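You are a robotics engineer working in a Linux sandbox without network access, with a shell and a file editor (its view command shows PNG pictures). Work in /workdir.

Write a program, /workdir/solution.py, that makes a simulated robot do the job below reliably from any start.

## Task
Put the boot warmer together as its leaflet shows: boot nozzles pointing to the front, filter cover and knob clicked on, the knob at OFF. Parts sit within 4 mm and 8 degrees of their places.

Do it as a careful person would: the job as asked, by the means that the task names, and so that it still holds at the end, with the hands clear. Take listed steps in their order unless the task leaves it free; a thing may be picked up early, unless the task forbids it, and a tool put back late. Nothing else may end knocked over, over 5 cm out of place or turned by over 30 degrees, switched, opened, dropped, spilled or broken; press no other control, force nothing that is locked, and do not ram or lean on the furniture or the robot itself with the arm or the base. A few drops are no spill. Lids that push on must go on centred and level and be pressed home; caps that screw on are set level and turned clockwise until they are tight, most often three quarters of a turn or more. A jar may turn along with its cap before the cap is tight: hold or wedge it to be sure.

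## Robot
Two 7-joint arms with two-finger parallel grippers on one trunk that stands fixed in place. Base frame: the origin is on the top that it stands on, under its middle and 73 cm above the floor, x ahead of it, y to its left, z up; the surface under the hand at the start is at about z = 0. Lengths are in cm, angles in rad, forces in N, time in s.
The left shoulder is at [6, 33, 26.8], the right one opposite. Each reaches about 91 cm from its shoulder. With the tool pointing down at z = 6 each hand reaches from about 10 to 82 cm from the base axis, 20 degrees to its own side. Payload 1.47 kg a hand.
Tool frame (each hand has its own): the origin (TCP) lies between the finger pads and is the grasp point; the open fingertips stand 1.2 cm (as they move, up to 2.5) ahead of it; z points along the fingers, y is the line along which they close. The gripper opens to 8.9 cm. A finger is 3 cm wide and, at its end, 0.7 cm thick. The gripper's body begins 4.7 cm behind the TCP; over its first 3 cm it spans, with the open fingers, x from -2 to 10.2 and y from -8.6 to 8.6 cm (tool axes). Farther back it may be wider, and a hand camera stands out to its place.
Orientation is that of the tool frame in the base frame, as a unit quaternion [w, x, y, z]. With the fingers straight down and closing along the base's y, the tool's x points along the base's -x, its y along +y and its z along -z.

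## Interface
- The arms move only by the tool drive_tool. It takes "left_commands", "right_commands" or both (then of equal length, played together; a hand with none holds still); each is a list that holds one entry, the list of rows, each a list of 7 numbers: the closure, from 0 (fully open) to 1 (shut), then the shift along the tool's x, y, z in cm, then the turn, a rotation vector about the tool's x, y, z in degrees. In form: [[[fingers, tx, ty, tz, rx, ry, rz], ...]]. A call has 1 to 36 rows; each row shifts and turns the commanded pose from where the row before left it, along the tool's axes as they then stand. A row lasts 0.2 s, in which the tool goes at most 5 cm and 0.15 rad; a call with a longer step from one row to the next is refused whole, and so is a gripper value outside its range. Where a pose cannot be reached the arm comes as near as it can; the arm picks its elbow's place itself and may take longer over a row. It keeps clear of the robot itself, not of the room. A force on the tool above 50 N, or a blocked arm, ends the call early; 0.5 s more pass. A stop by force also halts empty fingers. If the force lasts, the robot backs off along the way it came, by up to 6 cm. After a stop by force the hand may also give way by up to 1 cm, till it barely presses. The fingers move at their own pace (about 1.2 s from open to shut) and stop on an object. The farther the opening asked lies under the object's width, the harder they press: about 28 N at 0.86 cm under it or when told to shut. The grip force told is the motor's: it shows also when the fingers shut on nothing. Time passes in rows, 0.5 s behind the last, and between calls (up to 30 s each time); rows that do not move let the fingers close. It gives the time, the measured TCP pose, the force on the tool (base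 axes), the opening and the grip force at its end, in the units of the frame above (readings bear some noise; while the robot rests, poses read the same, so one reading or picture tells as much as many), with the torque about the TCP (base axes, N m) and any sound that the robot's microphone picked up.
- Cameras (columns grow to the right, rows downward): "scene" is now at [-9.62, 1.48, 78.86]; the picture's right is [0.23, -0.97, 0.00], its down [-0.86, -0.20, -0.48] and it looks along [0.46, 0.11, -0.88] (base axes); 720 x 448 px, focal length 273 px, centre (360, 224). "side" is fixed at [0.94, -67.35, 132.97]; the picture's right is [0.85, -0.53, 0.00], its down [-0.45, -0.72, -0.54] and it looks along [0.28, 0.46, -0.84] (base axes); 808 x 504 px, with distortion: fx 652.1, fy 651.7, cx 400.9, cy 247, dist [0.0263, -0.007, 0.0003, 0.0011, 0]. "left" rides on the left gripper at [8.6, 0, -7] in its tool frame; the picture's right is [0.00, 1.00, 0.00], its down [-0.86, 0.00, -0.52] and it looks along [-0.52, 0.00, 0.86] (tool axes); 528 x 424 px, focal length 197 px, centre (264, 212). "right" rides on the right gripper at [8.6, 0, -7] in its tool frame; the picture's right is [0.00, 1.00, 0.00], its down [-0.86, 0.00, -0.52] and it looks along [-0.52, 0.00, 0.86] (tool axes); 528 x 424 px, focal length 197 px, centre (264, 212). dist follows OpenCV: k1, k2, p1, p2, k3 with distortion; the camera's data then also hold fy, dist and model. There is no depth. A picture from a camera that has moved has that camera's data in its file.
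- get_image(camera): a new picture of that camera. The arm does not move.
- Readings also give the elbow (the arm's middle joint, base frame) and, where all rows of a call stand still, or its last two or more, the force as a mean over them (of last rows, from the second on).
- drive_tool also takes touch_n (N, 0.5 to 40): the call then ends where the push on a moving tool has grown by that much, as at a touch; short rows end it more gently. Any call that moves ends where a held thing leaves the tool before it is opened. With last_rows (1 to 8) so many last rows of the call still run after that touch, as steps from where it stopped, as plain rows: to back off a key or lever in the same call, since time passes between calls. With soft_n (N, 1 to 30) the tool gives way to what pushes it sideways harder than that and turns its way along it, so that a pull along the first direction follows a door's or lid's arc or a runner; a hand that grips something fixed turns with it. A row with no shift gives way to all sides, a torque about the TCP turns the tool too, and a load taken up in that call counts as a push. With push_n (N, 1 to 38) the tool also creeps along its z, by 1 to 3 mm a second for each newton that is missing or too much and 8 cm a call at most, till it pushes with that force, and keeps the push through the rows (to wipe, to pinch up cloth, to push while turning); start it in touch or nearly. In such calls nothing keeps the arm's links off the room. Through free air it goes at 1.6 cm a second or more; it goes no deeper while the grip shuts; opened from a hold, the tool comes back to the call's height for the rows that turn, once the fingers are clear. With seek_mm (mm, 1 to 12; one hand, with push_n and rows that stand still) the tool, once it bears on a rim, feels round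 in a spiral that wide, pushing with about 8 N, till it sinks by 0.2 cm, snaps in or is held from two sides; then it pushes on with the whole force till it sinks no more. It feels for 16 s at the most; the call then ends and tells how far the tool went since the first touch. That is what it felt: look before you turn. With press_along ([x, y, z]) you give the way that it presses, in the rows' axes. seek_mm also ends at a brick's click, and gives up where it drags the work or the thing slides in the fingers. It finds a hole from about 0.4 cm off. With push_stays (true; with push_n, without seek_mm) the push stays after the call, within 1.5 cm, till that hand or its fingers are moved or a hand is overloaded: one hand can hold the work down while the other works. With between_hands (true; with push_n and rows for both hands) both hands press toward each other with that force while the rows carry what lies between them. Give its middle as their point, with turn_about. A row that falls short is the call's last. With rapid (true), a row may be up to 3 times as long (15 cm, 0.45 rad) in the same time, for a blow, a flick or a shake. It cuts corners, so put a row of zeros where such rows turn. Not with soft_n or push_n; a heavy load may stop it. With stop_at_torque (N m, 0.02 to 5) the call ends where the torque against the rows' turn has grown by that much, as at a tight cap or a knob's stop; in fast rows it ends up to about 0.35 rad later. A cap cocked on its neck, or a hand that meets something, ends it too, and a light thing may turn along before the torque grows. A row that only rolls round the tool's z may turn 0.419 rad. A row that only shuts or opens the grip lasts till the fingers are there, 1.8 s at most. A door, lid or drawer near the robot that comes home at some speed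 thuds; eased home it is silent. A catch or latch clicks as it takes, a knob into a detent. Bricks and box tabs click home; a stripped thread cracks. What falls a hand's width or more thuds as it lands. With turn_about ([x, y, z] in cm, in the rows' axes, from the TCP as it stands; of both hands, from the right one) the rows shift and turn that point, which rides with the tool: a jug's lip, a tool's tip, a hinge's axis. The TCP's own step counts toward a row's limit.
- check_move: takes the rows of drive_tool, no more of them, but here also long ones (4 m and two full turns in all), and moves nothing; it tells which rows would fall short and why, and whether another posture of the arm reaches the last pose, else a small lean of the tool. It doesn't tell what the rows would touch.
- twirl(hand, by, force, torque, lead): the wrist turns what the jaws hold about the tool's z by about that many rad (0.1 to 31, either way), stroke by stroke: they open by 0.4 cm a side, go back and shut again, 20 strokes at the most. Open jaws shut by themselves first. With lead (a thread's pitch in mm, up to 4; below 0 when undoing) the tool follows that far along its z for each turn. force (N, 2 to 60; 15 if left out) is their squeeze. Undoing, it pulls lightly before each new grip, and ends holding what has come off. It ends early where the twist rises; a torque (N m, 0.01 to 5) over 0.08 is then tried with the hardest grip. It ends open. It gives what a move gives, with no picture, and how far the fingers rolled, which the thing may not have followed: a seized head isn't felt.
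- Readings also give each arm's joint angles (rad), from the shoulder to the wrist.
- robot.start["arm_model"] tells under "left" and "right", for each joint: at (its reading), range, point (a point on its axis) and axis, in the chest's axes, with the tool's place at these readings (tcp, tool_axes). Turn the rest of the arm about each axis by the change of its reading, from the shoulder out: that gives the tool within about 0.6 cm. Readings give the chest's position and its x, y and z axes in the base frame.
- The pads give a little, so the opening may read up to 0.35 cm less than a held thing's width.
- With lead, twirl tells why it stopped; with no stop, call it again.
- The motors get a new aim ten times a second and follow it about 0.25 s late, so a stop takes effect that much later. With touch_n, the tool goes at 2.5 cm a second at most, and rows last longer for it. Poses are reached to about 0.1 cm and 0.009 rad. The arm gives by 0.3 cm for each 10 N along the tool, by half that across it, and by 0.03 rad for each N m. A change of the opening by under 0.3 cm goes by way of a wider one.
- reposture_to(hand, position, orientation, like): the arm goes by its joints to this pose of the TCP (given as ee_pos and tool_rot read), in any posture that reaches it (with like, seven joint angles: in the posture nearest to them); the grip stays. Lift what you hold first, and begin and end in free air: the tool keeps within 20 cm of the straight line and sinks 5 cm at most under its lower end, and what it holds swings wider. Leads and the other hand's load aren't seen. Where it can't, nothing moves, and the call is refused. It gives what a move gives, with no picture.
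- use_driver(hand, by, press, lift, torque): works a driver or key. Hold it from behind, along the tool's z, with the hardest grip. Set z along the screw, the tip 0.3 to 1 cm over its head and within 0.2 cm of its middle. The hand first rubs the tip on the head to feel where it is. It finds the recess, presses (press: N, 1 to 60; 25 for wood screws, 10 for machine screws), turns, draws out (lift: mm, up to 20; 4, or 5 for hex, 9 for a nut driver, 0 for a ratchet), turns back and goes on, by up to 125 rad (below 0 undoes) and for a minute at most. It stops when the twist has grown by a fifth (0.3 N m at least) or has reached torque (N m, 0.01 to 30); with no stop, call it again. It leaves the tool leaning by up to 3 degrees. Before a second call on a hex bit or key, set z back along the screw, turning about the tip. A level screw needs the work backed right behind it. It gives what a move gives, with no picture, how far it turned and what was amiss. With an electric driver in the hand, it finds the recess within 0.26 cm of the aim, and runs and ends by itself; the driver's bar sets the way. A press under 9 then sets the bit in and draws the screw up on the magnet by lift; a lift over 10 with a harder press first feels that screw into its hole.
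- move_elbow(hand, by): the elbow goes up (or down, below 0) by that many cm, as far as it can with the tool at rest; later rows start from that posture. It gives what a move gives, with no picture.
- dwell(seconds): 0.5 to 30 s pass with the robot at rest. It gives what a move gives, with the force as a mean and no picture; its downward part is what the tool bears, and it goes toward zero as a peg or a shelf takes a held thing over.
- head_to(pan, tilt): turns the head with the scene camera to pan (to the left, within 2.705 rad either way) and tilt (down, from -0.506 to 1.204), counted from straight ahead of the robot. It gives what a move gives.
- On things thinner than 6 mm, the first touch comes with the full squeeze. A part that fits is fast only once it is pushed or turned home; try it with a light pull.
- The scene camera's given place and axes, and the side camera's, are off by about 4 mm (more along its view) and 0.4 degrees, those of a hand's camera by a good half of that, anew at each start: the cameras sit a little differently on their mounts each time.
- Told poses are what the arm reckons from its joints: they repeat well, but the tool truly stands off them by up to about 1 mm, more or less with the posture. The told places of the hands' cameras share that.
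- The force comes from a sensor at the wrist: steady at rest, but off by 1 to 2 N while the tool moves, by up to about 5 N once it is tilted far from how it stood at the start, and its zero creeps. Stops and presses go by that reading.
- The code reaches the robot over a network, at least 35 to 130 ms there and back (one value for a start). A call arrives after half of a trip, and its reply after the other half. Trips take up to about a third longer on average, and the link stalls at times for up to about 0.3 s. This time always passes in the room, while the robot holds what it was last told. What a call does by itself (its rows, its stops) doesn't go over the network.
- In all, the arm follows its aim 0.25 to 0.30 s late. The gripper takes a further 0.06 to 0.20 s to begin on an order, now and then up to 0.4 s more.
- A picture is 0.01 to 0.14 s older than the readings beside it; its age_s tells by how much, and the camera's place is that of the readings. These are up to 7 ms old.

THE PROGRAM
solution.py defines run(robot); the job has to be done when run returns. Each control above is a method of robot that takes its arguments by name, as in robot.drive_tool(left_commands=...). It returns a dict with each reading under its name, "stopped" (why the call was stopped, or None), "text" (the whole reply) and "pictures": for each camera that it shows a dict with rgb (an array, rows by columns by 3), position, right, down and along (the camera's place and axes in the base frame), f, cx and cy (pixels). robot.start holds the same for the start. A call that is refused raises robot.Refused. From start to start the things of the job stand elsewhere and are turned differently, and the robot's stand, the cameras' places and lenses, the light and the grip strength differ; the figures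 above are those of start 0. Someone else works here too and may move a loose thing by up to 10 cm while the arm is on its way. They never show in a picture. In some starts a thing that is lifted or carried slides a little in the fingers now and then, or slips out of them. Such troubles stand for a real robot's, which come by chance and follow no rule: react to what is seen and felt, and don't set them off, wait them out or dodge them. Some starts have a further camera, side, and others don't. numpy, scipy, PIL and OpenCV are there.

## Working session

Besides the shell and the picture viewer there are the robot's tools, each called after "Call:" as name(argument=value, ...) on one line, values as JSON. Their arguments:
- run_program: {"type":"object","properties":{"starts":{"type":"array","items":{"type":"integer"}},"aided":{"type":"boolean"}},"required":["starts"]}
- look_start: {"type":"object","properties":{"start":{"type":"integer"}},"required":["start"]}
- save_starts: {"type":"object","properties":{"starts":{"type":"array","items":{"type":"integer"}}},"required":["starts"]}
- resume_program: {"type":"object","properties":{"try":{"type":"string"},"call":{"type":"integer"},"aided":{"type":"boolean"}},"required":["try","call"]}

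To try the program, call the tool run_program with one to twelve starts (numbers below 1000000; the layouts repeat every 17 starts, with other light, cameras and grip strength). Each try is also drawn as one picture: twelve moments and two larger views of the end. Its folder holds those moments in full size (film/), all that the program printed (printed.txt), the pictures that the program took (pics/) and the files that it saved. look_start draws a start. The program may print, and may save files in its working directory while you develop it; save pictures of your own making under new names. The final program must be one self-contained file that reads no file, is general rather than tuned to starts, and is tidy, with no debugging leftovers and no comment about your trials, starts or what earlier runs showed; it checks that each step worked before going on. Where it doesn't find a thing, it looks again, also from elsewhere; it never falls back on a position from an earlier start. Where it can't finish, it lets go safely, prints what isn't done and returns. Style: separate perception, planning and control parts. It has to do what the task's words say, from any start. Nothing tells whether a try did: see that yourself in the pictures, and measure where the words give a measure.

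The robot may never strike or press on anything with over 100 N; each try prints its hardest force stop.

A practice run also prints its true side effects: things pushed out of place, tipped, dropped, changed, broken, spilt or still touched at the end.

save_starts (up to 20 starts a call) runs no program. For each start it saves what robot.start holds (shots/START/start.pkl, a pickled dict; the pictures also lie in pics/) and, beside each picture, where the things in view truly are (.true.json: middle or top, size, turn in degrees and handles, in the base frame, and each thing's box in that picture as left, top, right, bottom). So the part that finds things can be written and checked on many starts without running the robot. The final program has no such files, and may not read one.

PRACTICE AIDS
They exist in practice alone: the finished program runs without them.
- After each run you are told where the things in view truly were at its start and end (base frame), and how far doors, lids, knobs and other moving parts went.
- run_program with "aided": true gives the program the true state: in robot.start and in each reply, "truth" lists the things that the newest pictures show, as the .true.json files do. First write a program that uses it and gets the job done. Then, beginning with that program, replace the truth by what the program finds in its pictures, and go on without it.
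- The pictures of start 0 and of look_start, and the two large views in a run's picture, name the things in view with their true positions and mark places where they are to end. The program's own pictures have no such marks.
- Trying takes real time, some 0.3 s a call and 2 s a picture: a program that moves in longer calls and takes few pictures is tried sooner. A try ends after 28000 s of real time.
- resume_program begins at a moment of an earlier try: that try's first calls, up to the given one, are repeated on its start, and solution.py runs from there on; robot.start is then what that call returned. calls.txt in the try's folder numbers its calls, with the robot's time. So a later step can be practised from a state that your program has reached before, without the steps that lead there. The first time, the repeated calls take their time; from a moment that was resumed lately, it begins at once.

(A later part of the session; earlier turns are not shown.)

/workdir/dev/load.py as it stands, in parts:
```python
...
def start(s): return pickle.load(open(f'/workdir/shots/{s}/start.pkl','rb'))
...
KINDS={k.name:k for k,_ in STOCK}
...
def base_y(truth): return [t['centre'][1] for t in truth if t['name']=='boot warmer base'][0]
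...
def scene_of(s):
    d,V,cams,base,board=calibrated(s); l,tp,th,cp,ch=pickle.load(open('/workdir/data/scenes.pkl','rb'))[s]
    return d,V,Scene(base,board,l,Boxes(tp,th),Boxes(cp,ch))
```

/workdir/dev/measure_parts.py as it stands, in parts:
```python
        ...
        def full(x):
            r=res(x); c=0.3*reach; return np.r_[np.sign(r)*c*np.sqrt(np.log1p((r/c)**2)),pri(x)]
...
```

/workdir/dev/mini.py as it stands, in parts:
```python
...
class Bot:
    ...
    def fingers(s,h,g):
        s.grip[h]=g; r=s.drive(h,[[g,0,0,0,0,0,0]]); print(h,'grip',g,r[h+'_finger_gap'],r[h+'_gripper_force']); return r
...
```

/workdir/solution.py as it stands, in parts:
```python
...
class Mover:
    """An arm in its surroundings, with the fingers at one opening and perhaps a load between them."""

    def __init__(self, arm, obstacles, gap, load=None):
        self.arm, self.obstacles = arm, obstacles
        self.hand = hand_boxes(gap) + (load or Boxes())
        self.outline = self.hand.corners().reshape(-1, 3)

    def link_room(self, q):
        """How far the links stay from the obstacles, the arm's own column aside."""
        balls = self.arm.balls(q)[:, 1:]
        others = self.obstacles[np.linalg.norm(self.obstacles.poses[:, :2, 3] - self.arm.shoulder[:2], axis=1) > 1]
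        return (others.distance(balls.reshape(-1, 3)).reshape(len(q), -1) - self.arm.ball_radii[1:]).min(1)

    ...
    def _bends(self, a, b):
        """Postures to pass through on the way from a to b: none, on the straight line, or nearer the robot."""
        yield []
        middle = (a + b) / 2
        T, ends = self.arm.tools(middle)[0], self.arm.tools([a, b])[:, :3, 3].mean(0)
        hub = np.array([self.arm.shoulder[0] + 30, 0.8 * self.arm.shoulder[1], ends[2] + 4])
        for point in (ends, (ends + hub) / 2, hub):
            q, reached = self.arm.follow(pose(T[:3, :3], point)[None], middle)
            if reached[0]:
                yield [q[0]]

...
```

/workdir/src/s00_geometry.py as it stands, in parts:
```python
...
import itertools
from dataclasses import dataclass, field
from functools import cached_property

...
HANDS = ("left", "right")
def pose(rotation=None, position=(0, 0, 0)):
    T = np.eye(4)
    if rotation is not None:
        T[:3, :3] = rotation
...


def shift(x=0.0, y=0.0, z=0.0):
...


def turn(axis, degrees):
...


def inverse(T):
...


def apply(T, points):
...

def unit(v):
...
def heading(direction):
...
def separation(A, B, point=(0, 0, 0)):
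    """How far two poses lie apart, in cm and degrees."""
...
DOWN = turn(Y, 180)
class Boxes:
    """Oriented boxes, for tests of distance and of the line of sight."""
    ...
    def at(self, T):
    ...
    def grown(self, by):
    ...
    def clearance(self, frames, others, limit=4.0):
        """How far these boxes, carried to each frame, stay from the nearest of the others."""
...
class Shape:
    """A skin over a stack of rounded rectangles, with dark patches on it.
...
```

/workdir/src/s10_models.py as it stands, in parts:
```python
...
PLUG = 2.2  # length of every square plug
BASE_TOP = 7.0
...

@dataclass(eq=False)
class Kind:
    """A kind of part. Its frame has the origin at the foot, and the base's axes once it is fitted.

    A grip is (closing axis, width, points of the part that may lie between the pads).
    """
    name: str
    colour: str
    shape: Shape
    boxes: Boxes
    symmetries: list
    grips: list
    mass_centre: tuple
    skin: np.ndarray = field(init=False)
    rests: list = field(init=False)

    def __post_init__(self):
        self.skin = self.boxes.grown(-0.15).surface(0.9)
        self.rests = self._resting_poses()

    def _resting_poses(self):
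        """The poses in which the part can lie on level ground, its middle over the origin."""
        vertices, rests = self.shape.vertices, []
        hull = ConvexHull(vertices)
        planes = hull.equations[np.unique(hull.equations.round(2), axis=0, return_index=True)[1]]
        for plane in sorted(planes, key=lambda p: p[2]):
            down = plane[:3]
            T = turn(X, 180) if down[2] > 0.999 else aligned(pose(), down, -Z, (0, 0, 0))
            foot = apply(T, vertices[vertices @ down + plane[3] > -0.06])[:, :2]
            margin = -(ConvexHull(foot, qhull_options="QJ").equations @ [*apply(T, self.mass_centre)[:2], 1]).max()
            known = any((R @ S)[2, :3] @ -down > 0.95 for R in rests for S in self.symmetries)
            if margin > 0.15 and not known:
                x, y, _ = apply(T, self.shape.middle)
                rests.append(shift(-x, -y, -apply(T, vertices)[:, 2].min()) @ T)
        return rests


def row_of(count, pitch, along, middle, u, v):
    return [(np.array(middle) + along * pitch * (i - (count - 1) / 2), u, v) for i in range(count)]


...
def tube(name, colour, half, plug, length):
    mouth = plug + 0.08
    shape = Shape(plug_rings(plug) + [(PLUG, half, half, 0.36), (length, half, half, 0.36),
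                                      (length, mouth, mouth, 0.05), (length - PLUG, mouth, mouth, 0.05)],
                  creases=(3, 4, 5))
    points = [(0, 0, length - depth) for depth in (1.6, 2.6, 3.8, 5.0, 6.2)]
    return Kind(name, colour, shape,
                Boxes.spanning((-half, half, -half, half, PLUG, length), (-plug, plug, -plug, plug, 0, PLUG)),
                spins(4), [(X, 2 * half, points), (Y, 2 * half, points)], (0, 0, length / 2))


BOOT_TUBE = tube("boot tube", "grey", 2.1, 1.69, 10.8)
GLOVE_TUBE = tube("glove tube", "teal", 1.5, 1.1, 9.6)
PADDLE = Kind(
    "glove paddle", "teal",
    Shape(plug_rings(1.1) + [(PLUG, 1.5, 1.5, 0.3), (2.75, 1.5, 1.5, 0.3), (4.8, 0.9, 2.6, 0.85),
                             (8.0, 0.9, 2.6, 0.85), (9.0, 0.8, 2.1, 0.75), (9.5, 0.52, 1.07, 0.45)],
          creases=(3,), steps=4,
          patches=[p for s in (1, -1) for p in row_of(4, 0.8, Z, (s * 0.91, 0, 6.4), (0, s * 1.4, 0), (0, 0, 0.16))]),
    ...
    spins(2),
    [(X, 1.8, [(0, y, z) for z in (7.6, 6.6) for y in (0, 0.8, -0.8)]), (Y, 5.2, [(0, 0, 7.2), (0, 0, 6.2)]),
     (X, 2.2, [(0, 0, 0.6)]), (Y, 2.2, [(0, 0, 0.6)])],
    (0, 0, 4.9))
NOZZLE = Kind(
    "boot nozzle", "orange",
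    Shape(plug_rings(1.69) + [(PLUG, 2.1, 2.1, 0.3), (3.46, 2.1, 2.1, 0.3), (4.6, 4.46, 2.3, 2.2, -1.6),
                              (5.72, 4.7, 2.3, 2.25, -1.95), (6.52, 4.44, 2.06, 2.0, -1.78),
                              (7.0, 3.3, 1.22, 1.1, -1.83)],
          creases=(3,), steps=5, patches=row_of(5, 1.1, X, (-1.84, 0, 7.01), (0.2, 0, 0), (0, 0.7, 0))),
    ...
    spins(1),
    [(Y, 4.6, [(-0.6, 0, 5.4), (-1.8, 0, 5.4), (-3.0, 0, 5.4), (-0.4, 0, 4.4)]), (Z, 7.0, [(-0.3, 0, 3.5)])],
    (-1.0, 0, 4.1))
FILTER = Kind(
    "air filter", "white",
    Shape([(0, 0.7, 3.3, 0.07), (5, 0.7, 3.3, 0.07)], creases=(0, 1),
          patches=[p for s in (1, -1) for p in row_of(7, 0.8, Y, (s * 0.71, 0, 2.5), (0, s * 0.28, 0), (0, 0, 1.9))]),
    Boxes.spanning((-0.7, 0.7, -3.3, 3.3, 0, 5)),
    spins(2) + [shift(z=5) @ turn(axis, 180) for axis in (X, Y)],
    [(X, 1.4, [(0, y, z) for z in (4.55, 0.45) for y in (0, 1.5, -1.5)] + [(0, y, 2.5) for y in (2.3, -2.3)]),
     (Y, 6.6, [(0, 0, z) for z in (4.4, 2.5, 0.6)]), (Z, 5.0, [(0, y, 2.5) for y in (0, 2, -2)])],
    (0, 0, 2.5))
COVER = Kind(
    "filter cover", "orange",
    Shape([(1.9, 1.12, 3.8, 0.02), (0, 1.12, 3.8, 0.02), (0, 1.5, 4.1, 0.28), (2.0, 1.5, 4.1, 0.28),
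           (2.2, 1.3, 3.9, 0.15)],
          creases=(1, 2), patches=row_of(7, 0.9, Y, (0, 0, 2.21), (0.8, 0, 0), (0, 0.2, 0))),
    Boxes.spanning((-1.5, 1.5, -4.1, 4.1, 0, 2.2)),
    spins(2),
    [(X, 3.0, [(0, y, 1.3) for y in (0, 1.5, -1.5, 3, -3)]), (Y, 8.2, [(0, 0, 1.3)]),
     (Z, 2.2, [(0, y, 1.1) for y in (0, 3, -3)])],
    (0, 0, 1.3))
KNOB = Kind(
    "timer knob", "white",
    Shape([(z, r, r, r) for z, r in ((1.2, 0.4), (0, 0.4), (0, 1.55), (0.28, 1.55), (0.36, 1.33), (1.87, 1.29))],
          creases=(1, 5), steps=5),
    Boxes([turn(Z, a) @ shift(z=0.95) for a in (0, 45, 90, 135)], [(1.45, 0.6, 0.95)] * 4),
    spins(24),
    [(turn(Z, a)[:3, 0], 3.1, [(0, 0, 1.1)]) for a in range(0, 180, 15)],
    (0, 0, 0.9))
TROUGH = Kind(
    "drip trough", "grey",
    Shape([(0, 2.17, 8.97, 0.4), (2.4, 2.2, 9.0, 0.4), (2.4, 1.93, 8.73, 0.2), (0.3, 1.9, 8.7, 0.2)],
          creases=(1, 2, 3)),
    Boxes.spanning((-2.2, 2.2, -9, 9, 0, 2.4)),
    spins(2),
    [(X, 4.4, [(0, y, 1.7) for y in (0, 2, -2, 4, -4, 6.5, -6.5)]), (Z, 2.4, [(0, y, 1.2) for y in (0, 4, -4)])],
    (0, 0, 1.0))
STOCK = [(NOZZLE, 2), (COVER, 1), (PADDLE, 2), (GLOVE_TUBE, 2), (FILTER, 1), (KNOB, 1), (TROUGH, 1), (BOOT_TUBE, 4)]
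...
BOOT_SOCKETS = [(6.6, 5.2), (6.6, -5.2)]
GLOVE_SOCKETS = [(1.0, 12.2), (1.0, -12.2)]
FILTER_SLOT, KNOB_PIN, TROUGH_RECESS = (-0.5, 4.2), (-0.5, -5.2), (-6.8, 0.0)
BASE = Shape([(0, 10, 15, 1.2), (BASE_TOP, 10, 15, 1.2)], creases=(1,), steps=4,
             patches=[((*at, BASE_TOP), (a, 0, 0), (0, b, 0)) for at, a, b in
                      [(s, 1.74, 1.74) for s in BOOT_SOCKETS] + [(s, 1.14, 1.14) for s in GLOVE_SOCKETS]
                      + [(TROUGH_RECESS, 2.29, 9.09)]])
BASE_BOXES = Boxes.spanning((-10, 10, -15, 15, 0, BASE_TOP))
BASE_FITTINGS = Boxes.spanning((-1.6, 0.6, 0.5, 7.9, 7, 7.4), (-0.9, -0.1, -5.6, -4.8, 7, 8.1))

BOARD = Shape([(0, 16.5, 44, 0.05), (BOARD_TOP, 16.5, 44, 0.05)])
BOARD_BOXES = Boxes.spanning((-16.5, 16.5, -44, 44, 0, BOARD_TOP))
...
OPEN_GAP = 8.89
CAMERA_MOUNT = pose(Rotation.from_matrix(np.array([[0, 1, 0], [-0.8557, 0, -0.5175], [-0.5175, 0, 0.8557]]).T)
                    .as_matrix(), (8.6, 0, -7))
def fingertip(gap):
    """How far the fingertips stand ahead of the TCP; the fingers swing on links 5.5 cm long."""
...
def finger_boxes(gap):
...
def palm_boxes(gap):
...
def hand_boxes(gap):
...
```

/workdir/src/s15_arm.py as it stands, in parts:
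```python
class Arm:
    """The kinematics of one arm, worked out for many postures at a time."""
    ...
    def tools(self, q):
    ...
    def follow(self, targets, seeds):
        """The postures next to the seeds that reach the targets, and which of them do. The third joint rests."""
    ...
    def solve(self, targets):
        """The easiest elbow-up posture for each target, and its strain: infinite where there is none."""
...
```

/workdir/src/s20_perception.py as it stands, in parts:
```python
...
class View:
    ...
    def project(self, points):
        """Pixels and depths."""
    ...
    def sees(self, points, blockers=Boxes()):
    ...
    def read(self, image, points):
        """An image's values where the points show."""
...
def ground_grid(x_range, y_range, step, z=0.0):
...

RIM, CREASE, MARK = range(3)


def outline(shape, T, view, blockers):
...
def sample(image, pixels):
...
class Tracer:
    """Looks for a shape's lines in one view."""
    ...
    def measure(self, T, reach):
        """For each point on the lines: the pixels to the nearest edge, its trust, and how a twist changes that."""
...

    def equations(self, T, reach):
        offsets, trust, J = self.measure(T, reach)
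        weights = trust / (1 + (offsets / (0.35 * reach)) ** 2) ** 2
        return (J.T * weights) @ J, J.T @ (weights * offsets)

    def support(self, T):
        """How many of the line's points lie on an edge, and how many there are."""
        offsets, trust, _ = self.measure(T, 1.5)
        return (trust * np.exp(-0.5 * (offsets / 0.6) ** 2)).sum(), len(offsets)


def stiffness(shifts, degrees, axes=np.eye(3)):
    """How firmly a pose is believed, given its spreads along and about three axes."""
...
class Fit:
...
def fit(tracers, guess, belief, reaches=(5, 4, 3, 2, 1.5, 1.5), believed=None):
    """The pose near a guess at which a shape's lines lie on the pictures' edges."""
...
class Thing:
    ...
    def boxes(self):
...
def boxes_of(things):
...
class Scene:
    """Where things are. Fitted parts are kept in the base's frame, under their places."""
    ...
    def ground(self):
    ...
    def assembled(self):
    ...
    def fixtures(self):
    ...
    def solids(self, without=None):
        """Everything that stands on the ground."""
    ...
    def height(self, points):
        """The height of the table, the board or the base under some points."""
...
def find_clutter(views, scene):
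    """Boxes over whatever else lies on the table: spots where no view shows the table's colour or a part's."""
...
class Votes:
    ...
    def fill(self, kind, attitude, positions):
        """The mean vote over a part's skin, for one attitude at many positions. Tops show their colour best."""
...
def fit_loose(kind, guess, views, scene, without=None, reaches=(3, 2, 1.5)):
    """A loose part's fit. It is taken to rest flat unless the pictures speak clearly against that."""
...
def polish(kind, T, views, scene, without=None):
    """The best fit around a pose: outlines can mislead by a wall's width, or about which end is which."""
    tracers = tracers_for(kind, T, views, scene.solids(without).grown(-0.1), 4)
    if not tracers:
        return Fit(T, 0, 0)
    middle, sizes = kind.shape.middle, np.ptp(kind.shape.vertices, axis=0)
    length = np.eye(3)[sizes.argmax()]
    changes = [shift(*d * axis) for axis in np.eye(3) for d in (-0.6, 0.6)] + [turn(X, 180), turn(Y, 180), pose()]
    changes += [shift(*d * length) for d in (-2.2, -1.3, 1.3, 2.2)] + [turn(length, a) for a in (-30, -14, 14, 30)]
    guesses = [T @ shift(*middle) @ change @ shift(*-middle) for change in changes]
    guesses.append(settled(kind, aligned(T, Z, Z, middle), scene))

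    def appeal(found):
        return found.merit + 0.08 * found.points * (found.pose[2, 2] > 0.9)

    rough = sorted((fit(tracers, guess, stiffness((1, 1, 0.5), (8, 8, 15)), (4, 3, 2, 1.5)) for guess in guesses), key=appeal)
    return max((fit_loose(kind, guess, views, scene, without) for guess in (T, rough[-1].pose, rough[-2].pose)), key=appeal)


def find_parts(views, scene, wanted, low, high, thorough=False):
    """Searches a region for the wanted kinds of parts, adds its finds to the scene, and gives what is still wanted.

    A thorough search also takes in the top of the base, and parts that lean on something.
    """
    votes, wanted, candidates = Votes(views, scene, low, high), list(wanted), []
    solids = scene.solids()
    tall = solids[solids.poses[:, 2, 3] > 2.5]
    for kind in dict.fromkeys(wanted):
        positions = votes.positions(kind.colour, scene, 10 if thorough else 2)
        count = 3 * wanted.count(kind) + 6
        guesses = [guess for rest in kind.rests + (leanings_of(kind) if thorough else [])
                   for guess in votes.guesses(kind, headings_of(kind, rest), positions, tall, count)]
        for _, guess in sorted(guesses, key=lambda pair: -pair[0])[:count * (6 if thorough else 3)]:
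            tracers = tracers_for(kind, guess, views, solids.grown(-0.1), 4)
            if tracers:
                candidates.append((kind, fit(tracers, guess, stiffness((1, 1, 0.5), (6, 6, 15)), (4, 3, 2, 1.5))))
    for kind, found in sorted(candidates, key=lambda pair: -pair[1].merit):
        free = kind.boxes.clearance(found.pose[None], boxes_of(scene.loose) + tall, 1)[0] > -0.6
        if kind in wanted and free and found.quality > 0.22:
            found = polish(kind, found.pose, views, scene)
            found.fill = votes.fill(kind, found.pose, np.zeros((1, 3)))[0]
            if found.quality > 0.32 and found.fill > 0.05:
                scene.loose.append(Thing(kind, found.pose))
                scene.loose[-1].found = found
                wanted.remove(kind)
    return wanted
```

View /tmp/m.png

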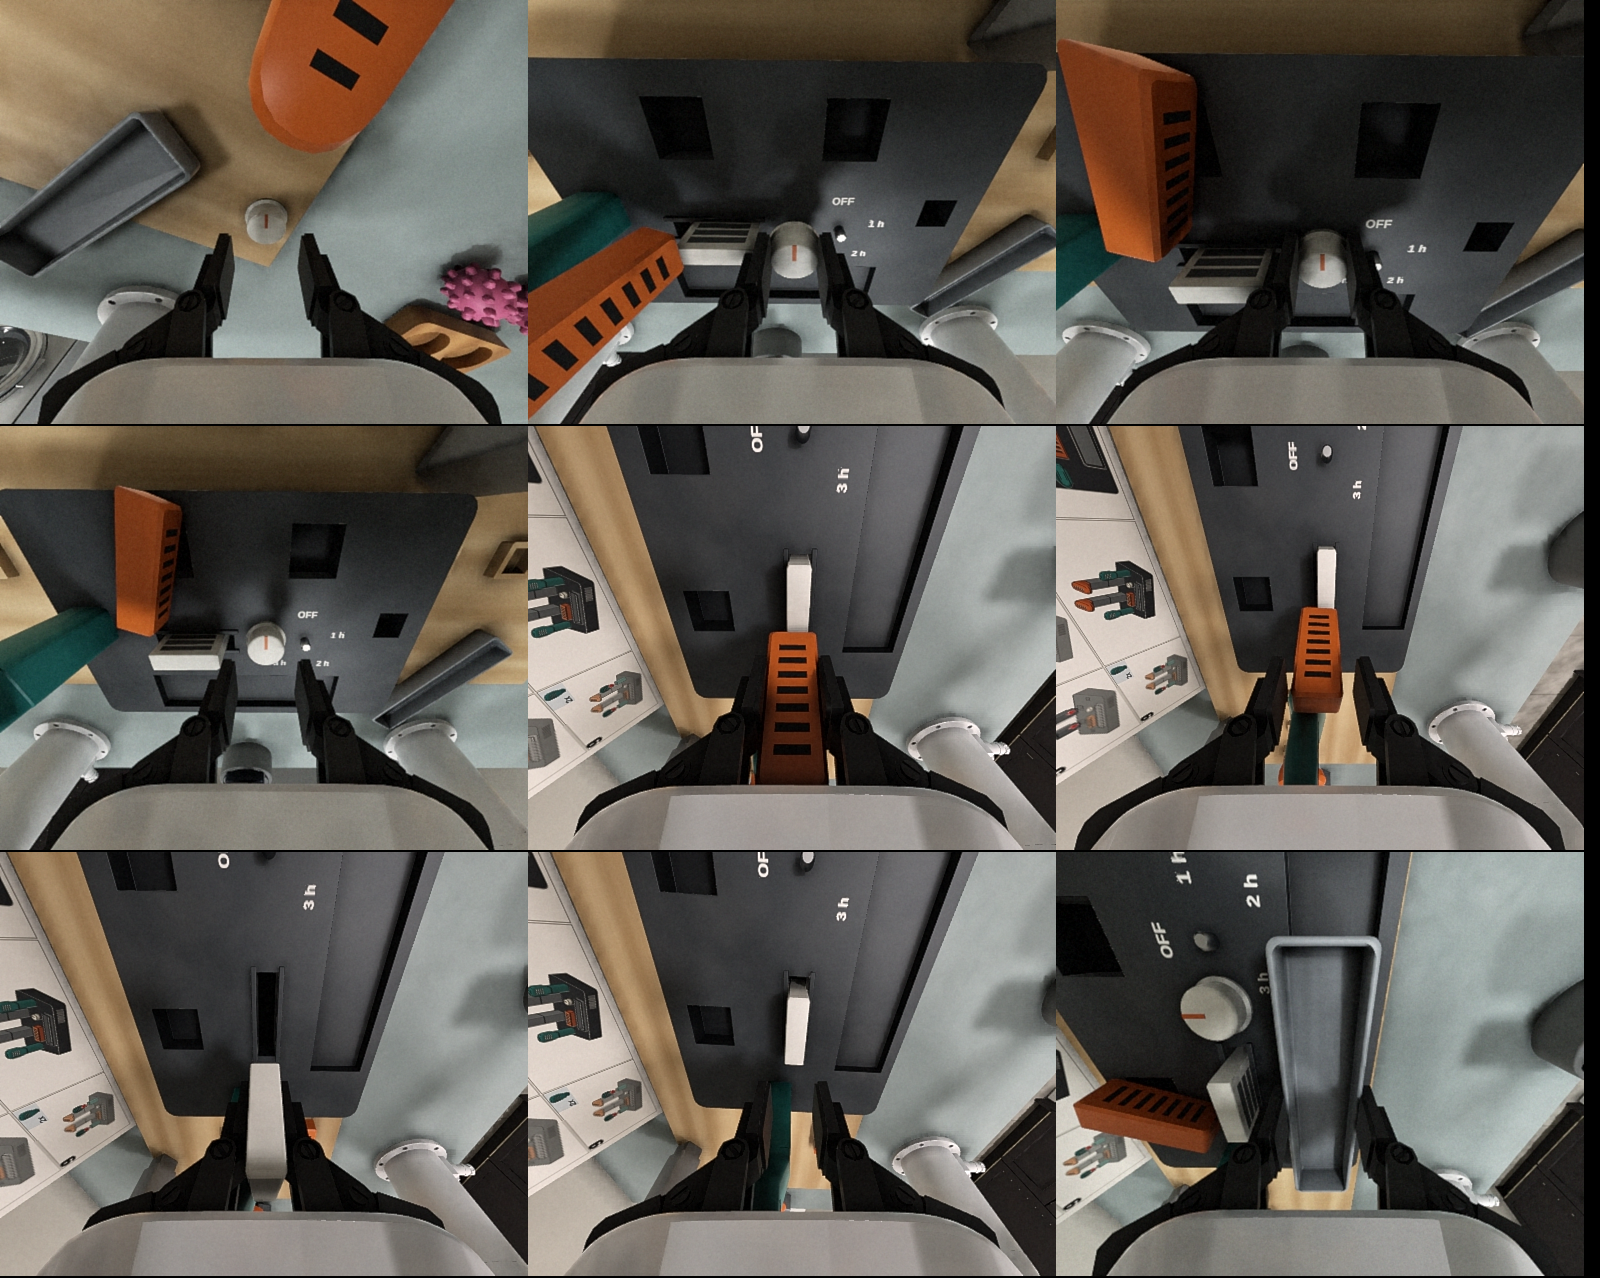

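```bash
cd /workdir; python - <<'E'
p='src/s10_models.py'; s=open(p).read()
s=s.replace("((1.2, 0.4), (0, 0.4), (0, 1.55), (0.28, 1.55), (0.36, 1.33), (1.87, 1.29))","((1.2, 0.4), (0, 0.4), (0, 1.6), (0.28, 1.6), (0.36, 1.44), (1.9, 1.43))")
s=s.replace('''    A grip is (closing axis, width, points of the part that may lie between the pads).
''','''    A grip is (closing axis, width, drawback, points of the part that may lie between the pads, the best first).
''')
s=s.replace("points = [(0, 0, length - depth) for depth in (1.6, 2.6, 3.8, 5.0, 6.2)]","points = [(0, 0, length - depth) for depth in (2.4, 1.5, 3.6, 4.8, 6.0, 7.0)]")
s=s.replace("[(X, 2 * half, points), (Y, 2 * half, points)]","[(X, 2 * half, 0, points), (Y, 2 * half, 0, points)]")
s=s.replace('''    [(X, 1.8, [(0, y, z) for z in (7.6, 6.6) for y in (0, 0.8, -0.8)]), (Y, 5.2, [(0, 0, 7.2), (0, 0, 6.2)]),
     (X, 2.2, [(0, 0, 0.6)]), (Y, 2.2, [(0, 0, 0.6)])],''','''    [(X, 1.8, 0, [(0, 0, 6.6), (0, 0, 7.6)]), (Y, 5.2, 1, [(0, 0, 6.4), (0, 0, 7.2), (0, 0, 5.6)]),
     (X, 2.2, 3, [(0, 0, 0.6)]), (Y, 2.2, 3, [(0, 0, 0.6)])],''')
s=s.replace('''    [(Y, 4.6, [(-0.6, 0, 5.4), (-1.8, 0, 5.4), (-3.0, 0, 5.4), (-0.4, 0, 4.4)]), (Z, 7.0, [(-0.3, 0, 3.5)])],''',
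'''    [(Y, 4.6, 0, [(-0.5, 0, 4.7), (-0.5, 0, 5.4), (-1.8, 0, 5.2), (-3.0, 0, 5.2)]), (Z, 7.0, 2, [(-0.3, 0, 3.5)])],''')
s=s.replace('''    [(X, 1.4, [(0, y, z) for z in (4.55, 0.45) for y in (0, 1.5, -1.5)] + [(0, y, 2.5) for y in (2.3, -2.3)]),
     (Y, 6.6, [(0, 0, z) for z in (4.4, 2.5, 0.6)]), (Z, 5.0, [(0, y, 2.5) for y in (0, 2, -2)])],''',
'''    [(X, 1.4, 0, [(0, y, z) for y in (0, 1.5, -1.5) for z in (4.65, 0.35)] + [(0, y, 2.5) for y in (2.3, -2.3)]),
     (Y, 6.6, 1, [(0, 0, z) for z in (4.4, 0.6, 3.5, 1.5, 2.5)]), (Z, 5.0, 1, [(0, y, 2.5) for y in (0, 2, -2)])],''')
s=s.replace('''    [(X, 3.0, [(0, y, 1.3) for y in (0, 1.5, -1.5, 3, -3)]), (Y, 8.2, [(0, 0, 1.3)]),
     (Z, 2.2, [(0, y, 1.1) for y in (0, 3, -3)])],''','''    [(X, 3.0, 0, [(0, y, 1.2) for y in (0, 1.5, -1.5, 3, -3)]), (Y, 8.2, 2, [(0, 0, 1.2)]),
     (Z, 2.2, 1, [(0, y, 1.1) for y in (0, 3, -3)])],''')
s=s.replace("[(turn(Z, a)[:3, 0], 3.1, [(0, 0, 1.1)])","[(turn(Z, a)[:3, 0], 3.1, 0, [(0, 0, 1.05)])")
s=s.replace('''    [(X, 4.4, [(0, y, 1.7) for y in (0, 2, -2, 4, -4, 6.5, -6.5)]), (Z, 2.4, [(0, y, 1.2) for y in (0, 4, -4)])],''',
'''    [(X, 4.4, 0, [(0, y, z) for y in (0, 2, -2, 4, -4, 6.5, -6.5) for z in (1.85, 1.2)]),
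     (Z, 2.4, 1, [(0, y, 1.2) for y in (0, 4, -4)])],''')
s=s.replace('''BOARD = Shape(''','''
@dataclass(eq=False)
class Place:
    """Where a part ends, in the base's frame. It slides the last stretch down into or over what holds it."""
    name: str
    kind: Kind
    pose: np.ndarray
    slide: float = PLUG
    below: "Place" = None
    clicks: bool = False

    @property
    def turns(self):
        """The ways round in which the part is right: the knob has its pointer to show OFF."""
        return [pose()] if self.kind is KNOB else self.kind.symmetries


def plugged_into_base(name, kind, sockets):
    return [Place(f"{side} {name}", kind, shift(*at, BASE_TOP - PLUG)) for side, at in zip(HANDS, sockets)]


def plugged_into_tubes(name, kind, tubes):
    return [Place(f"{side} {name}", kind, tube.pose @ shift(z=tube.kind.shape.vertices[:, 2].max() - PLUG), below=tube)
            for side, tube in zip(HANDS, tubes)]


LOWER_TUBES = plugged_into_base("lower boot tube", BOOT_TUBE, BOOT_SOCKETS)
UPPER_TUBES = plugged_into_tubes("upper boot tube", BOOT_TUBE, LOWER_TUBES)
GLOVE_TUBES = plugged_into_base("glove tube", GLOVE_TUBE, GLOVE_SOCKETS)
LEAFLET_STEPS = [
    [Place("air filter", FILTER, shift(*FILTER_SLOT, BASE_TOP - 3.5), slide=3.9)],
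    [Place("filter cover", COVER, shift(*FILTER_SLOT, BASE_TOP), slide=1.5, clicks=True),
     Place("knob", KNOB, shift(*KNOB_PIN, BASE_TOP), slide=1.1, clicks=True)],
    [Place("drip trough", TROUGH, shift(*TROUGH_RECESS, BASE_TOP - 1.0), slide=1.0)],
    LOWER_TUBES,
    UPPER_TUBES,
    plugged_into_tubes("boot nozzle", NOZZLE, UPPER_TUBES),
    GLOVE_TUBES,
    plugged_into_tubes("glove paddle", PADDLE, GLOVE_TUBES),
]

BOARD = Shape(''')
s=s.replace('''    def _resting_poses(self):''','''    def nearest_twin(self, T, reference):
        """Of the poses that look like T, the one turned least from the reference."""
        return max((T @ S for S in self.symmetries), key=lambda twin: np.sum(twin[:3, :3] * reference[:3, :3]))

    def _resting_poses(self):''')
open(p,'w').write(s)

p='src/s20_perception.py'; s=open(p).read()
s=s.replace('''    def equations(self, T, reach):
        offsets, trust, J = self.measure(T, reach)
''','''    def _zoom(self, T):
        """Near the camera, the same error of the model spans more pixels."""
        return np.clip(24 / np.linalg.norm(apply(T, self.shape.middle) - self.view.eye), 1, 2)

    def equations(self, T, reach):
        reach *= self._zoom(T)
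        offsets, trust, J = self.measure(T, reach)
''')
s=s.replace('''        offsets, trust, _ = self.measure(T, 1.5)
        return (trust * np.exp(-0.5 * (offsets / 0.6) ** 2)).sum(), len(offsets)''','''        zoom = self._zoom(T)
        offsets, trust, _ = self.measure(T, 1.5 * zoom)
        return (trust * np.exp(-0.5 * (offsets / (0.6 * zoom)) ** 2)).sum(), len(offsets)''')
s=s.replace('''    return max((fit_loose(kind, guess, views, scene, without) for guess in (T, rough[-1].pose, rough[-2].pose)), key=appeal)
''','''    best = max((fit_loose(kind, guess, views, scene, without) for guess in (T, rough[-1].pose, rough[-2].pose)), key=appeal)
    return oriented(kind, best, T, views, scene.solids(without))


def pointer_of(T, views, blockers):
    """The angle about the knob's axis at which the red line on its top shows, or None."""
    angles, radii = np.radians(np.arange(360)), np.linspace(0.45, 1.15, 8)
    points = apply(T, np.stack(np.broadcast_arrays(np.outer(np.cos(angles), radii), np.outer(np.sin(angles), radii), 1.9), -1))
    redness, weight = np.zeros(360), np.full(360, 1e-9)
    for view in views:
        sight = view.eye - T[:3, 3]
        seen = view.sees(points.reshape(-1, 3), blockers).reshape(360, -1) & (unit(sight) @ T[:3, 2] > 0.3)
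        if seen.mean() > 0.5:
            red, green, _ = np.moveaxis(np.log(sample(view.sharp, view.project(points)[0]) + 4), -1, 0)
            redness += ((red - green - np.median((red - green)[seen])) * seen).sum(1) / (sight @ sight)
            weight += seen.sum(1) / (sight @ sight)
    profile = ndimage.gaussian_filter1d(redness / weight, 5, mode="wrap")
    return float(profile.argmax()) if profile.max() > 0.04 else None


def oriented(kind, found, reference, views, blockers):
    """Settles what outlines leave open: the knob goes by its pointer, a symmetric part by the reference."""
    T = kind.nearest_twin(found.pose, reference)
    angle = pointer_of(T, views, blockers) if kind is KNOB else None
    return Fit(T if angle is None else T @ turn(Z, angle), found.hits, found.points)
''')
s=s.replace('''            found.fill = votes.fill(kind, found.pose, np.zeros((1, 3)))[0]
            if found.quality > 0.32 and found.fill > 0.05:
                scene.loose.append(Thing(kind, found.pose))
                scene.loose[-1].found = found
''','''            if found.quality > SURE and votes.fill(kind, found.pose, np.zeros((1, 3)))[0] > 0.05:
                scene.loose.append(Thing(kind, found.pose))
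''')
s=s.replace('''RIM, CREASE, MARK = range(3)
''','''RIM, CREASE, MARK = range(3)
SURE = 0.33  # a fit of this quality is taken for the thing itself
''')
s+='''

# ---- Keeping track ---------------------------------------------------------------------

def in_sight(thing, views, blockers):
    points = apply(thing.pose, thing.kind.skin[::5])
    return any(np.linalg.norm(view.eye - thing.middle) < 55 and view.sees(points, blockers).mean() > 0.75 for view in views)


def missing_from(views, scene, things):
    """Which of some loose things aren't where the views should show them."""
    return [thing for thing in things if in_sight(thing, views, scene.solids(thing))
            and fit_loose(thing.kind, thing.pose, views, scene, thing).quality < 0.8 * SURE]


def fit_held(kind, guess, view):
    """A part between the fingers: it may have slid along the pads, or turned on them."""
    tracers = [Tracer(kind.shape, view, Boxes(), kind.colour)]
    belief = stiffness((0.5, 0.15, 0.5), (2, 8, 2), view.tool[:3, :3])
    pads = view.tool @ shift(z=1.5)
    slips = [shift(x, 0, z) @ turn(Y, angle) for x in (0, -0.6, 0.6) for z in (0, -0.6, 0.6, 1.3) for angle in (0, -12, 12)]
    fits = [fit(tracers, pads @ slip @ inverse(pads) @ guess, belief, (5, 3, 2, 1.5, 1.5)) for slip in slips]

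    def appeal(found):
        distance, angle = separation(found.pose, guess, kind.shape.middle)
        return found.merit - found.points * (0.04 * distance + 0.003 * angle)

    return oriented(kind, max(fits, key=appeal), guess, [view], Boxes())


def fit_standing(kind, guess, views, blockers):
    """A part that has been put in its place, or nearly."""
    tracers = [Tracer(kind.shape, view, blockers, kind.colour) for view in views]
    fits = [fit(tracers, shift(z=z) @ guess, stiffness((0.2, 0.2, 0.2), 1.5), (4, 3, 2, 1.5, 1.5)) for z in (0, 0.5, 1.0)]
    return oriented(kind, max(fits, key=lambda found: found.merit), guess, views, blockers)


def follow_base(views, scene, load=Boxes()):
    """The base where it was last seen, or a little off."""
    tracers = [Tracer(BASE, view, (boxes_of(scene.loose + scene.assembled()) + load).grown(0.15), "grey") for view in views]
    return fit(tracers, scene.base, stiffness((0.3, 0.3, 0.03), (0.05, 0.05, 1.5)))
'''
open(p,'w').write(s)
E
cat > src/s30_planning.py <<'E'


# ======================================================================================
# Planning: routes through the room, viewpoints, and how to take each part to its place
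# ======================================================================================

CRUISE = 14.5  # between places, the hand and its load stay above the tallest loose part
STAND_OFF = 11.0  # from this far back the hand looks at what it will take or has let go
HOVER = 3.0  # from this far up it aims what it holds
PLAY = 0.7  # room between an open finger and the part
PARKING = {"left": shift(14, 60, 40) @ turn(Z, 250) @ DOWN, "right": shift(14, -60, 40) @ turn(Z, 110) @ DOWN}


class Mover:
    """An arm in its surroundings, with the fingers at one opening and perhaps a load between them."""

    def __init__(self, arm, obstacles, gap, load=None):
        self.arm, self.obstacles = arm, obstacles
        self.hand = hand_boxes(gap) + (load or Boxes())
        self.outline = self.hand.corners().reshape(-1, 3)

    def link_room(self, q):
        """How far the links stay from the obstacles, the arm's own column aside."""
        balls = self.arm.balls(q)[:, 1:]
        others = self.obstacles[np.linalg.norm(self.obstacles.poses[:, :2, 3] - self.arm.shoulder[:2], axis=1) > 1]
        return (others.distance(balls.reshape(-1, 3)).reshape(len(q), -1) - self.arm.ball_radii[1:]).min(1)

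    def room(self, q):
        shoulder = self.arm.boxes(q[0])[:1]
        return np.minimum(self.hand.clearance(self.arm.tools(q), self.obstacles + shoulder), self.link_room(q) + 1.0)

    def _raised(self, q, level):
        """The posture straight above q in which nothing hangs lower than the level, as far as the arm gets."""
        T = self.arm.tools(q)[0]
        rise = max(level - apply(T, self.outline)[:, 2].min(), 0)
        above, reached = self.arm.follow(np.array([shift(z=share * rise) @ T for share in (1, 0.7, 0.4)]), q)
        return above[reached.argmax()] if reached.any() and rise else q

    def _bends(self, a, b):
        """Postures to pass through on the way from a to b: none, on the straight line, or nearer the robot."""
        yield []
        middle = (a + b) / 2
        T, ends = self.arm.tools(middle)[0], self.arm.tools([a, b])[:, :3, 3].mean(0)
        hub = np.array([self.arm.shoulder[0] + 30, 0.8 * self.arm.shoulder[1], ends[2] + 4])
        for point in (ends, (ends + hub) / 2, hub):
            q, reached = self.arm.follow(pose(T[:3, :3], point)[None], middle)
            if reached[0]:
                yield [q[0]]

    @staticmethod
    def _stretches(*keys):
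        return [np.linspace(p, q, int(np.abs(q - p).max() / 0.04) + 2)
                for p, q in zip(keys, keys[1:]) if np.abs(q - p).max() > 1e-3]

    def _keeps(self, stretches, room):
        return not stretches or self.room(np.concatenate(stretches)).min() > room

    def route(self, start, goal):
        """Stretches of postures that lead up, across and down from one posture to another, or None."""
        ends = np.minimum(self.room(np.array([start, goal])) - 0.15, 0.5)
        if np.abs(goal - start).max() < 0.25 and self._keeps(self._stretches(start, goal), ends.min()):
            return self._stretches(start, goal)
        for room in (2.5, 1.0):
            for rise in (0, 5, 10, 15, 20, 27, 35):
                a, b = (self._raised(q, CRUISE + rise) for q in (start, goal))
                up, down = self._stretches(start, a), self._stretches(b, goal)
                if self._keeps(up, ends[0]) and self._keeps(down, ends[1]):
                    for bend in self._bends(a, b):
                        if self._keeps(self._stretches(a, *bend, b), room):
                            return up + self._stretches(a, *bend, b) + down
        return None


def viewpoint(target, distance, azimuth, elevation, lead=12.0):
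    """The tool pose whose camera stands at this bearing from the target.

    The target then shows lead degrees off the tool's axis, toward the fingers.
    """
    bearing = turn(Z, azimuth) @ turn(Y, 90 - elevation)
    T = bearing @ turn(Y, -lead) @ turn(X, 180)
    T[:3, 3] = target + distance * bearing[:3, 2] - T[:3, :3] @ CAMERA_MOUNT[:3, 3]
    return T


def opening_for(width):
    return min(width + 2 * PLAY, OPEN_GAP)


def reaching_hand(width):
    """The room that the hand takes up while it comes in along its axis and shuts on that width."""
    opening = opening_for(width)
    palms = [palm_boxes(opening).at(shift(z=-back)) for back in np.linspace(0, STAND_OFF, 4)]
    return sum(palms, finger_boxes(opening) + finger_boxes(width)[[0, 4]])


# Where on the pads a part may lie: to the side, behind the tips, and the drawback of that.
PAD_SPOTS = [(0, 0.6, 0), (0.6, 0.6, 0.4), (-0.6, 0.6, 0.4), (0, 0.15, 0.8), (1.1, 0.4, 1.0), (-1.1, 0.4, 1.0)]


@cache
def grasps_of(kind):
    """For each width: tool poses in the part's frame and their drawbacks, by approach and by spot on the pads."""
    groups = {}
    for axis, width, drawback, points in kind.grips:
        first = X if abs(axis @ Z) > 0.9 else -Z
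        for (rank, point), side, angle in itertools.product(enumerate(points), (1, -1), range(0, 360, 15)):
            z = apply(turn(axis, angle), first)
            T = pose(np.array([np.cross(side * axis, z), side * axis, z]).T, point)
            cost = drawback + 0.05 * rank + 0.4 * np.hypot(*point[:2])
            groups.setdefault(width, []).append([(T @ shift(-aside, 0, behind - fingertip(width)), cost + extra)
                                                 for aside, behind, extra in PAD_SPOTS])
    grasps = {}
    for width, rows in groups.items():
        poses, costs = (np.array([[entry[k] for entry in row] for row in rows]) for k in (0, 1))
        flat = poses.reshape(-1, 4, 4)
        free = ((palm_boxes(width).clearance(flat, kind.boxes, 1) > 0.6)
                & (finger_boxes(width + 0.3).clearance(flat, kind.boxes, 1) > 0))
        grasps[width] = poses, np.where(free.reshape(costs.shape), costs, np.inf)
    return grasps


def crowding(room, wanted, least):
    """The drawback of having so little room."""
    return np.where(room > least, 3 * np.maximum(1 - room / wanted, 0) ** 2, np.inf)


@dataclass
class Transfer:
    """A way to take a thing to a goal. The grasp is the tool's pose in the part's frame."""
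    cost: float
    side: str
    thing: Thing
    grasp: np.ndarray
    width: float
    goal: np.ndarray
    at_pick: np.ndarray
    at_goal: np.ndarray
    place: Place = None

    @property
    def load(self):
        return self.thing.kind.boxes.at(inverse(self.grasp))

    @property
    def hover(self):
        return shift(z=HOVER + (self.place.slide if self.place else 0)) @ self.goal @ self.grasp


class Planner:
    """Chooses grasps. It reckons with one arm at work and the other one parked."""

    def __init__(self, arms):
        self.arms = arms
        self.parked = {side: arm.solve(PARKING[side][None])[0][0] for side, arm in arms.items()}
        self.shoulders = sum((arm.boxes(self.parked[side])[:1] for side, arm in arms.items()), Boxes())

    def _mover(self, scene, side, without, gap, load=None):
        other = HANDS[side == "left"]
        idle = self.arms[other].boxes(self.parked[other]) + hand_boxes(OPEN_GAP).at(PARKING[other])
        return Mover(self.arms[side], scene.ground + scene.wall + scene.solids(without) + idle, gap, load)

    @staticmethod
    def _stance(scene, tools, width):
        """The drawback of the hand's slant: infinite if it points upward or the fingertips meet the ground."""
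        slant = np.arccos(np.clip(-tools[..., 2, 2], -1, 1))
        corners = np.array([(x, y, fingertip(width), 1) for x in (-1.6, 1.6)
                            for y in np.array([-1, 1]) * (opening_for(width) / 2 + 0.75)])
        tips = np.einsum("...ij,cj->...ci", tools[..., :3, :], corners)
        above = (tips[..., 2] - scene.height(tips.reshape(-1, 3)).reshape(tips.shape[:-1])).min(-1)
        return np.where((slant < 1.65) & (above > 0.15), 1.2 * slant ** 2 + 0.6 * slant ** 4, np.inf)

    def cramp(self, scene, thing, tools, width):
        """The drawback of what stands around the hand at these poses."""
        hand = reaching_hand(width)
        others = scene.fixtures() + scene.wall + self.shoulders + boxes_of(t for t in scene.loose if t is not thing)
        floor = scene.ground + (BASE_BOXES + BASE_FITTINGS).at(scene.base)
        return (crowding(hand.clearance(tools, others, 2.0), 2.0, 0.25)
                + crowding(hand.clearance(tools, floor, 0.3), 0.3, 0.03) / 3
                + crowding(palm_boxes(opening_for(width)).clearance(tools, floor, 1.5), 1.5, 0.4))

    def _postures(self, scene, side, thing, tools):
        q, strain = self.arms[side].solve(tools)
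        return q, strain + crowding(self._mover(scene, side, thing, OPEN_GAP).link_room(q), 3.0, 0.0)

    def _options(self, scene, thing, goals, place):
        for width, (grasps, costs) in grasps_of(thing.kind).items():
            costs = costs + self._stance(scene, thing.pose @ grasps, width)
            usable = np.isfinite(costs)
            costs[usable] += self.cramp(scene, thing, thing.pose @ grasps[usable], width)
            grasps, costs = (values[np.isfinite(costs).any(1)] for values in (grasps, costs))
            if not len(grasps):
                continue
            both = np.array([costs + self._stance(scene, goal @ grasps, width) for goal in goals])
            for side in self.arms:
                at_pick, effort = self._postures(scene, side, thing, thing.pose @ grasps[:, 0])
                totals = both.min(2) + effort
                g, n = np.unravel_index(np.argsort(totals, None)[:min(np.isfinite(totals).sum(), 400)], totals.shape)
                if not len(n):
                    continue
                chosen = grasps[n, both[g, n].argmin(1)]
                at_goal, effort = self._postures(scene, side, thing, goals[g] @ chosen)
                totals = (totals[g, n] + effort + self.cramp(scene, thing, goals[g] @ chosen, width)
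                          + 0.04 * ((at_goal - at_pick[n]) ** 2).sum(1))
                yield from (Transfer(totals[k], side, thing, chosen[k], width, goals[g[k]], at_pick[n[k]], at_goal[k], place)
                            for k in np.nonzero(np.isfinite(totals))[0])

    def _rehearse(self, scene, transfer):
        """Whether the arm can do every leg of a transfer."""
        arm, pick, put = self.arms[transfer.side], transfer.thing.pose @ transfer.grasp, transfer.goal @ transfer.grasp
        back = shift(z=-STAND_OFF)
        q, reached = arm.follow(np.array([pick @ back, shift(z=HOVER) @ pick, transfer.hover, put @ back]),
                                np.repeat([transfer.at_pick, transfer.at_goal], 2, 0))
        empty = self._mover(scene, transfer.side, None, opening_for(transfer.width))
        laden = self._mover(scene, transfer.side, transfer.thing, transfer.width, transfer.load)
        return (reached.all() and laden.room(q[1:3]).min() > 0.2 and empty.link_room(q).min() > 0
                and laden.route(q[1], q[2]) is not None and empty.route(self.parked[transfer.side], q[0]) is not None)

    def transfers(self, scene, thing, goals, place=None, busy=None):
        """The workable ways to take a thing to one of some goals, the best first. The busy hand is favoured."""
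        options = sorted(self._options(scene, thing, np.array(goals), place), key=lambda o: o.cost - 0.2 * (o.side == busy))
        return (option for option in options[:60] if self._rehearse(scene, option))

    def to_place(self, scene, thing, place, busy=None):
        if thing.kind is KNOB and thing.pose[2, 2] < 0.7:
            return None
        goals = [scene.base @ place.pose @ S for S in place.turns]
        return next(self.transfers(scene, thing, goals, place, busy), None)

    @staticmethod
    def free_spots(scene, thing, count=4):
        """Level spots with room around them, well apart."""
        points = apply(scene.board, ground_grid((-24, 26), (-70, 70), 2.0)).reshape(-1, 3)
        points[:, 2] = scene.height(points)
        reach = np.ptp(thing.kind.shape.vertices, axis=0).max() / 2 + 1
        rim = [points + reach * turn(Z, angle)[:3, 0] for angle in range(0, 360, 45)]
        level = np.all([(scene.height(p) == points[:, 2]) & (scene.table.distance(p * [1, 1, 0] - 4 * Z) < -0.9)
                        for p in rim], 0) & (points[:, 2] < 2)
        room = np.minimum(scene.solids(thing).distance(points + Z), -scene.table.grown((0, 0, 50)).distance(points) + 3)
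        appeal = np.where(level & (room > reach + 1), np.minimum(room, 14) - 0.03 * np.abs(points - thing.middle).sum(1), -np.inf)
        spots = []
        while len(spots) < count and np.isfinite(appeal.max()):
            spots.append(points[appeal.argmax()])
            appeal[np.linalg.norm(points - spots[-1], axis=1) < 12] = -np.inf
        return spots

    def rests_at(self, scene, thing, rests):
        """Goals that have a thing resting in these ways on free spots."""
        turns = [rest @ S for rest in rests for S in thing.kind.symmetries]
        turns = [T for k, T in enumerate(turns) if not any(T[2, :3] @ other[2, :3] > 0.95 for other in turns[:k])]
        return [shift(*spot) @ turn(Z, yaw) @ T for spot in self.free_spots(scene, thing)
                for yaw in range(0, 360, 45) for T in turns]

    def to_rest(self, scene, thing, rests):
        goals = self.rests_at(scene, thing, rests)
        return self.transfers(scene, thing, goals) if goals else iter(())

    def detour(self, scene, thing, place):
        """A transfer after which a thing will be easier to fit: of a neighbour out of the way, or of itself."""
        neighbours = [other for other in scene.loose if other is not thing and np.linalg.norm(other.middle - thing.middle) < 16]
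        for other in sorted(neighbours, key=lambda other: np.linalg.norm(other.middle - thing.middle)):
            if self.to_place(replace(scene, loose=[t for t in scene.loose if t is not other]), thing, place):
                transfer = next(self.to_rest(scene, other, other.kind.rests[:1]), None)
                if transfer:
                    return transfer
        fallback = None
        for rest in thing.kind.rests:
            for transfer in itertools.islice(self.to_rest(scene, thing, [rest]), 0, 30, 6):
                moved = Thing(thing.kind, transfer.goal)
                after = replace(scene, loose=[moved if t is thing else t for t in scene.loose])
                if self.to_place(after, moved, place) or next(self.to_rest(after, moved, thing.kind.rests[:1]), None):
                    return transfer
                fallback = fallback or transfer
        return fallback
E
python - <<'E'
p='/workdir/src/s00_geometry.py'; s=open(p).read()
s=s.replace("from dataclasses import dataclass, field\nfrom functools import cached_property","from dataclasses import dataclass, field, replace\nfrom functools import cache, cached_property")
open(p,'w').write(s)
E
cat > dev/t_parts.py <<'E'
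exec(open('/workdir/dev/load.py').read())
cv2.setNumThreads(1)
for s in map(int,sys.argv[1:]):
    d,V,scene=scene_of(s); by=base_y(d['truth']); t=[time.time()]
    W=find_parts(V,scene,[k for k,n in STOCK for _ in range(n)],(5,by-66,0.3),(74,by+64,13)); t.append(time.time()); n1=len(scene.loose)
    if W: W=find_parts(V,scene,W,(5,by-66,0.3),(74,by+64,13)); t.append(time.time())
    out=''
    for th in scene.loose:
        tr=min((x for x in d['truth'] if x['name']==th.kind.name),key=lambda x:np.linalg.norm(x['centre']-th.middle)); e=np.linalg.norm(tr['centre']-th.middle)
        tilt=np.degrees(np.arccos(th.pose[2,2].clip(-1,1)))
        if th.kind is FILTER: tilt=min(tilt,180-tilt)
        if th.kind is KNOB: ke=(heading(th.pose[:3,0])-tr['yaw']-90+180)%360-180
        if e>0.25 or abs(tilt-tr['tilt'])>3: out+=f"\n{'  ' if e<1.2 else 'X '}{th.kind.name:13s} {th.middle.round(1)} err {e:.2f} tilt {tilt:.0f}/{tr['tilt']}"
    print('==',s,np.diff(t).round(1),'first',n1,'missing',[k.name for k in W],'knob',round(ke),out)
    scene.clutter=Boxes(); cl=find_clutter(V,scene)
    pickle.dump(([(th.kind.name,th.pose) for th in scene.loose],scene.base,scene.board,scene.leaflet,(scene.table.poses,scene.table.halves),(cl.poses,cl.halves)),open(f'/workdir/data/parts{s}.pkl','wb'))
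E
cat >> dev/load.py <<'E'
def full_scene(s):
    P,base,board,leaflet,t,c=pickle.load(open(f'/workdir/data/parts{s}.pkl','rb'))
    return Scene(base,board,leaflet,Boxes(*t),Boxes(*c),[Thing(KINDS[n],T) for n,T in P])
def arms_of(s):
    st=start(s); return {h:Arm(st['arm_model'][h],pose(np.array(st['chest axes']).T,st['chest position'])) for h in HANDS}
E
export OMP_NUM_THREADS=1 OPENBLAS_NUM_THREADS=1
(python dev/t_parts.py 0 1 2 3 4 5 6 7 8 > /tmp/o1 2>&1 &  python dev/t_parts.py 9 10 11 12 13 14 15 16 > /tmp/o2 2>&1; wait); cat /tmp/o1 /tmp/o2
```

```text
== 0 [28.4] first 14 missing [] knob -2 
== 1 [27.9] first 14 missing [] knob 2 
== 2 [29.9] first 14 missing [] knob -9 
== 3 [27.] first 14 missing [] knob 2 
  drip trough   [20.1 -4.   1.5] err 0.90 tilt 89/14
== 4 [25.8] first 14 missing [] knob -1 
  drip trough   [ 18.4 -23.5   2.2] err 0.58 tilt 3/5
  air filter    [26.9 36.5  3.8] err 0.54 tilt 11/0
== 5 [28.1] first 14 missing [] knob -2 
== 6 [33.4] first 14 missing [] knob -3 
== 7 [33.2] first 14 missing [] knob -2 
== 8 [32.9] first 14 missing [] knob -2 
== 9 [32.] first 14 missing [] knob -6 
  drip trough   [ 16.8 -11.8   1.9] err 0.29 tilt 82/5
== 10 [28.7] first 14 missing [] knob -4 
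== 11 [26.5] first 14 missing [] knob 1 
  air filter    [27.  36.6  3.7] err 0.43 tilt 11/0
== 12 [24.3] first 14 missing [] knob -4 
== 13 [30.7] first 14 missing [] knob 0 
== 14 [30.5] first 14 missing [] knob 1 
  air filter    [26.9 36.6  3.7] err 0.48 tilt 12/0
== 15 [32.5] first 14 missing [] knob 2 
== 16 [32.8] first 14 missing [] knob -3 
```

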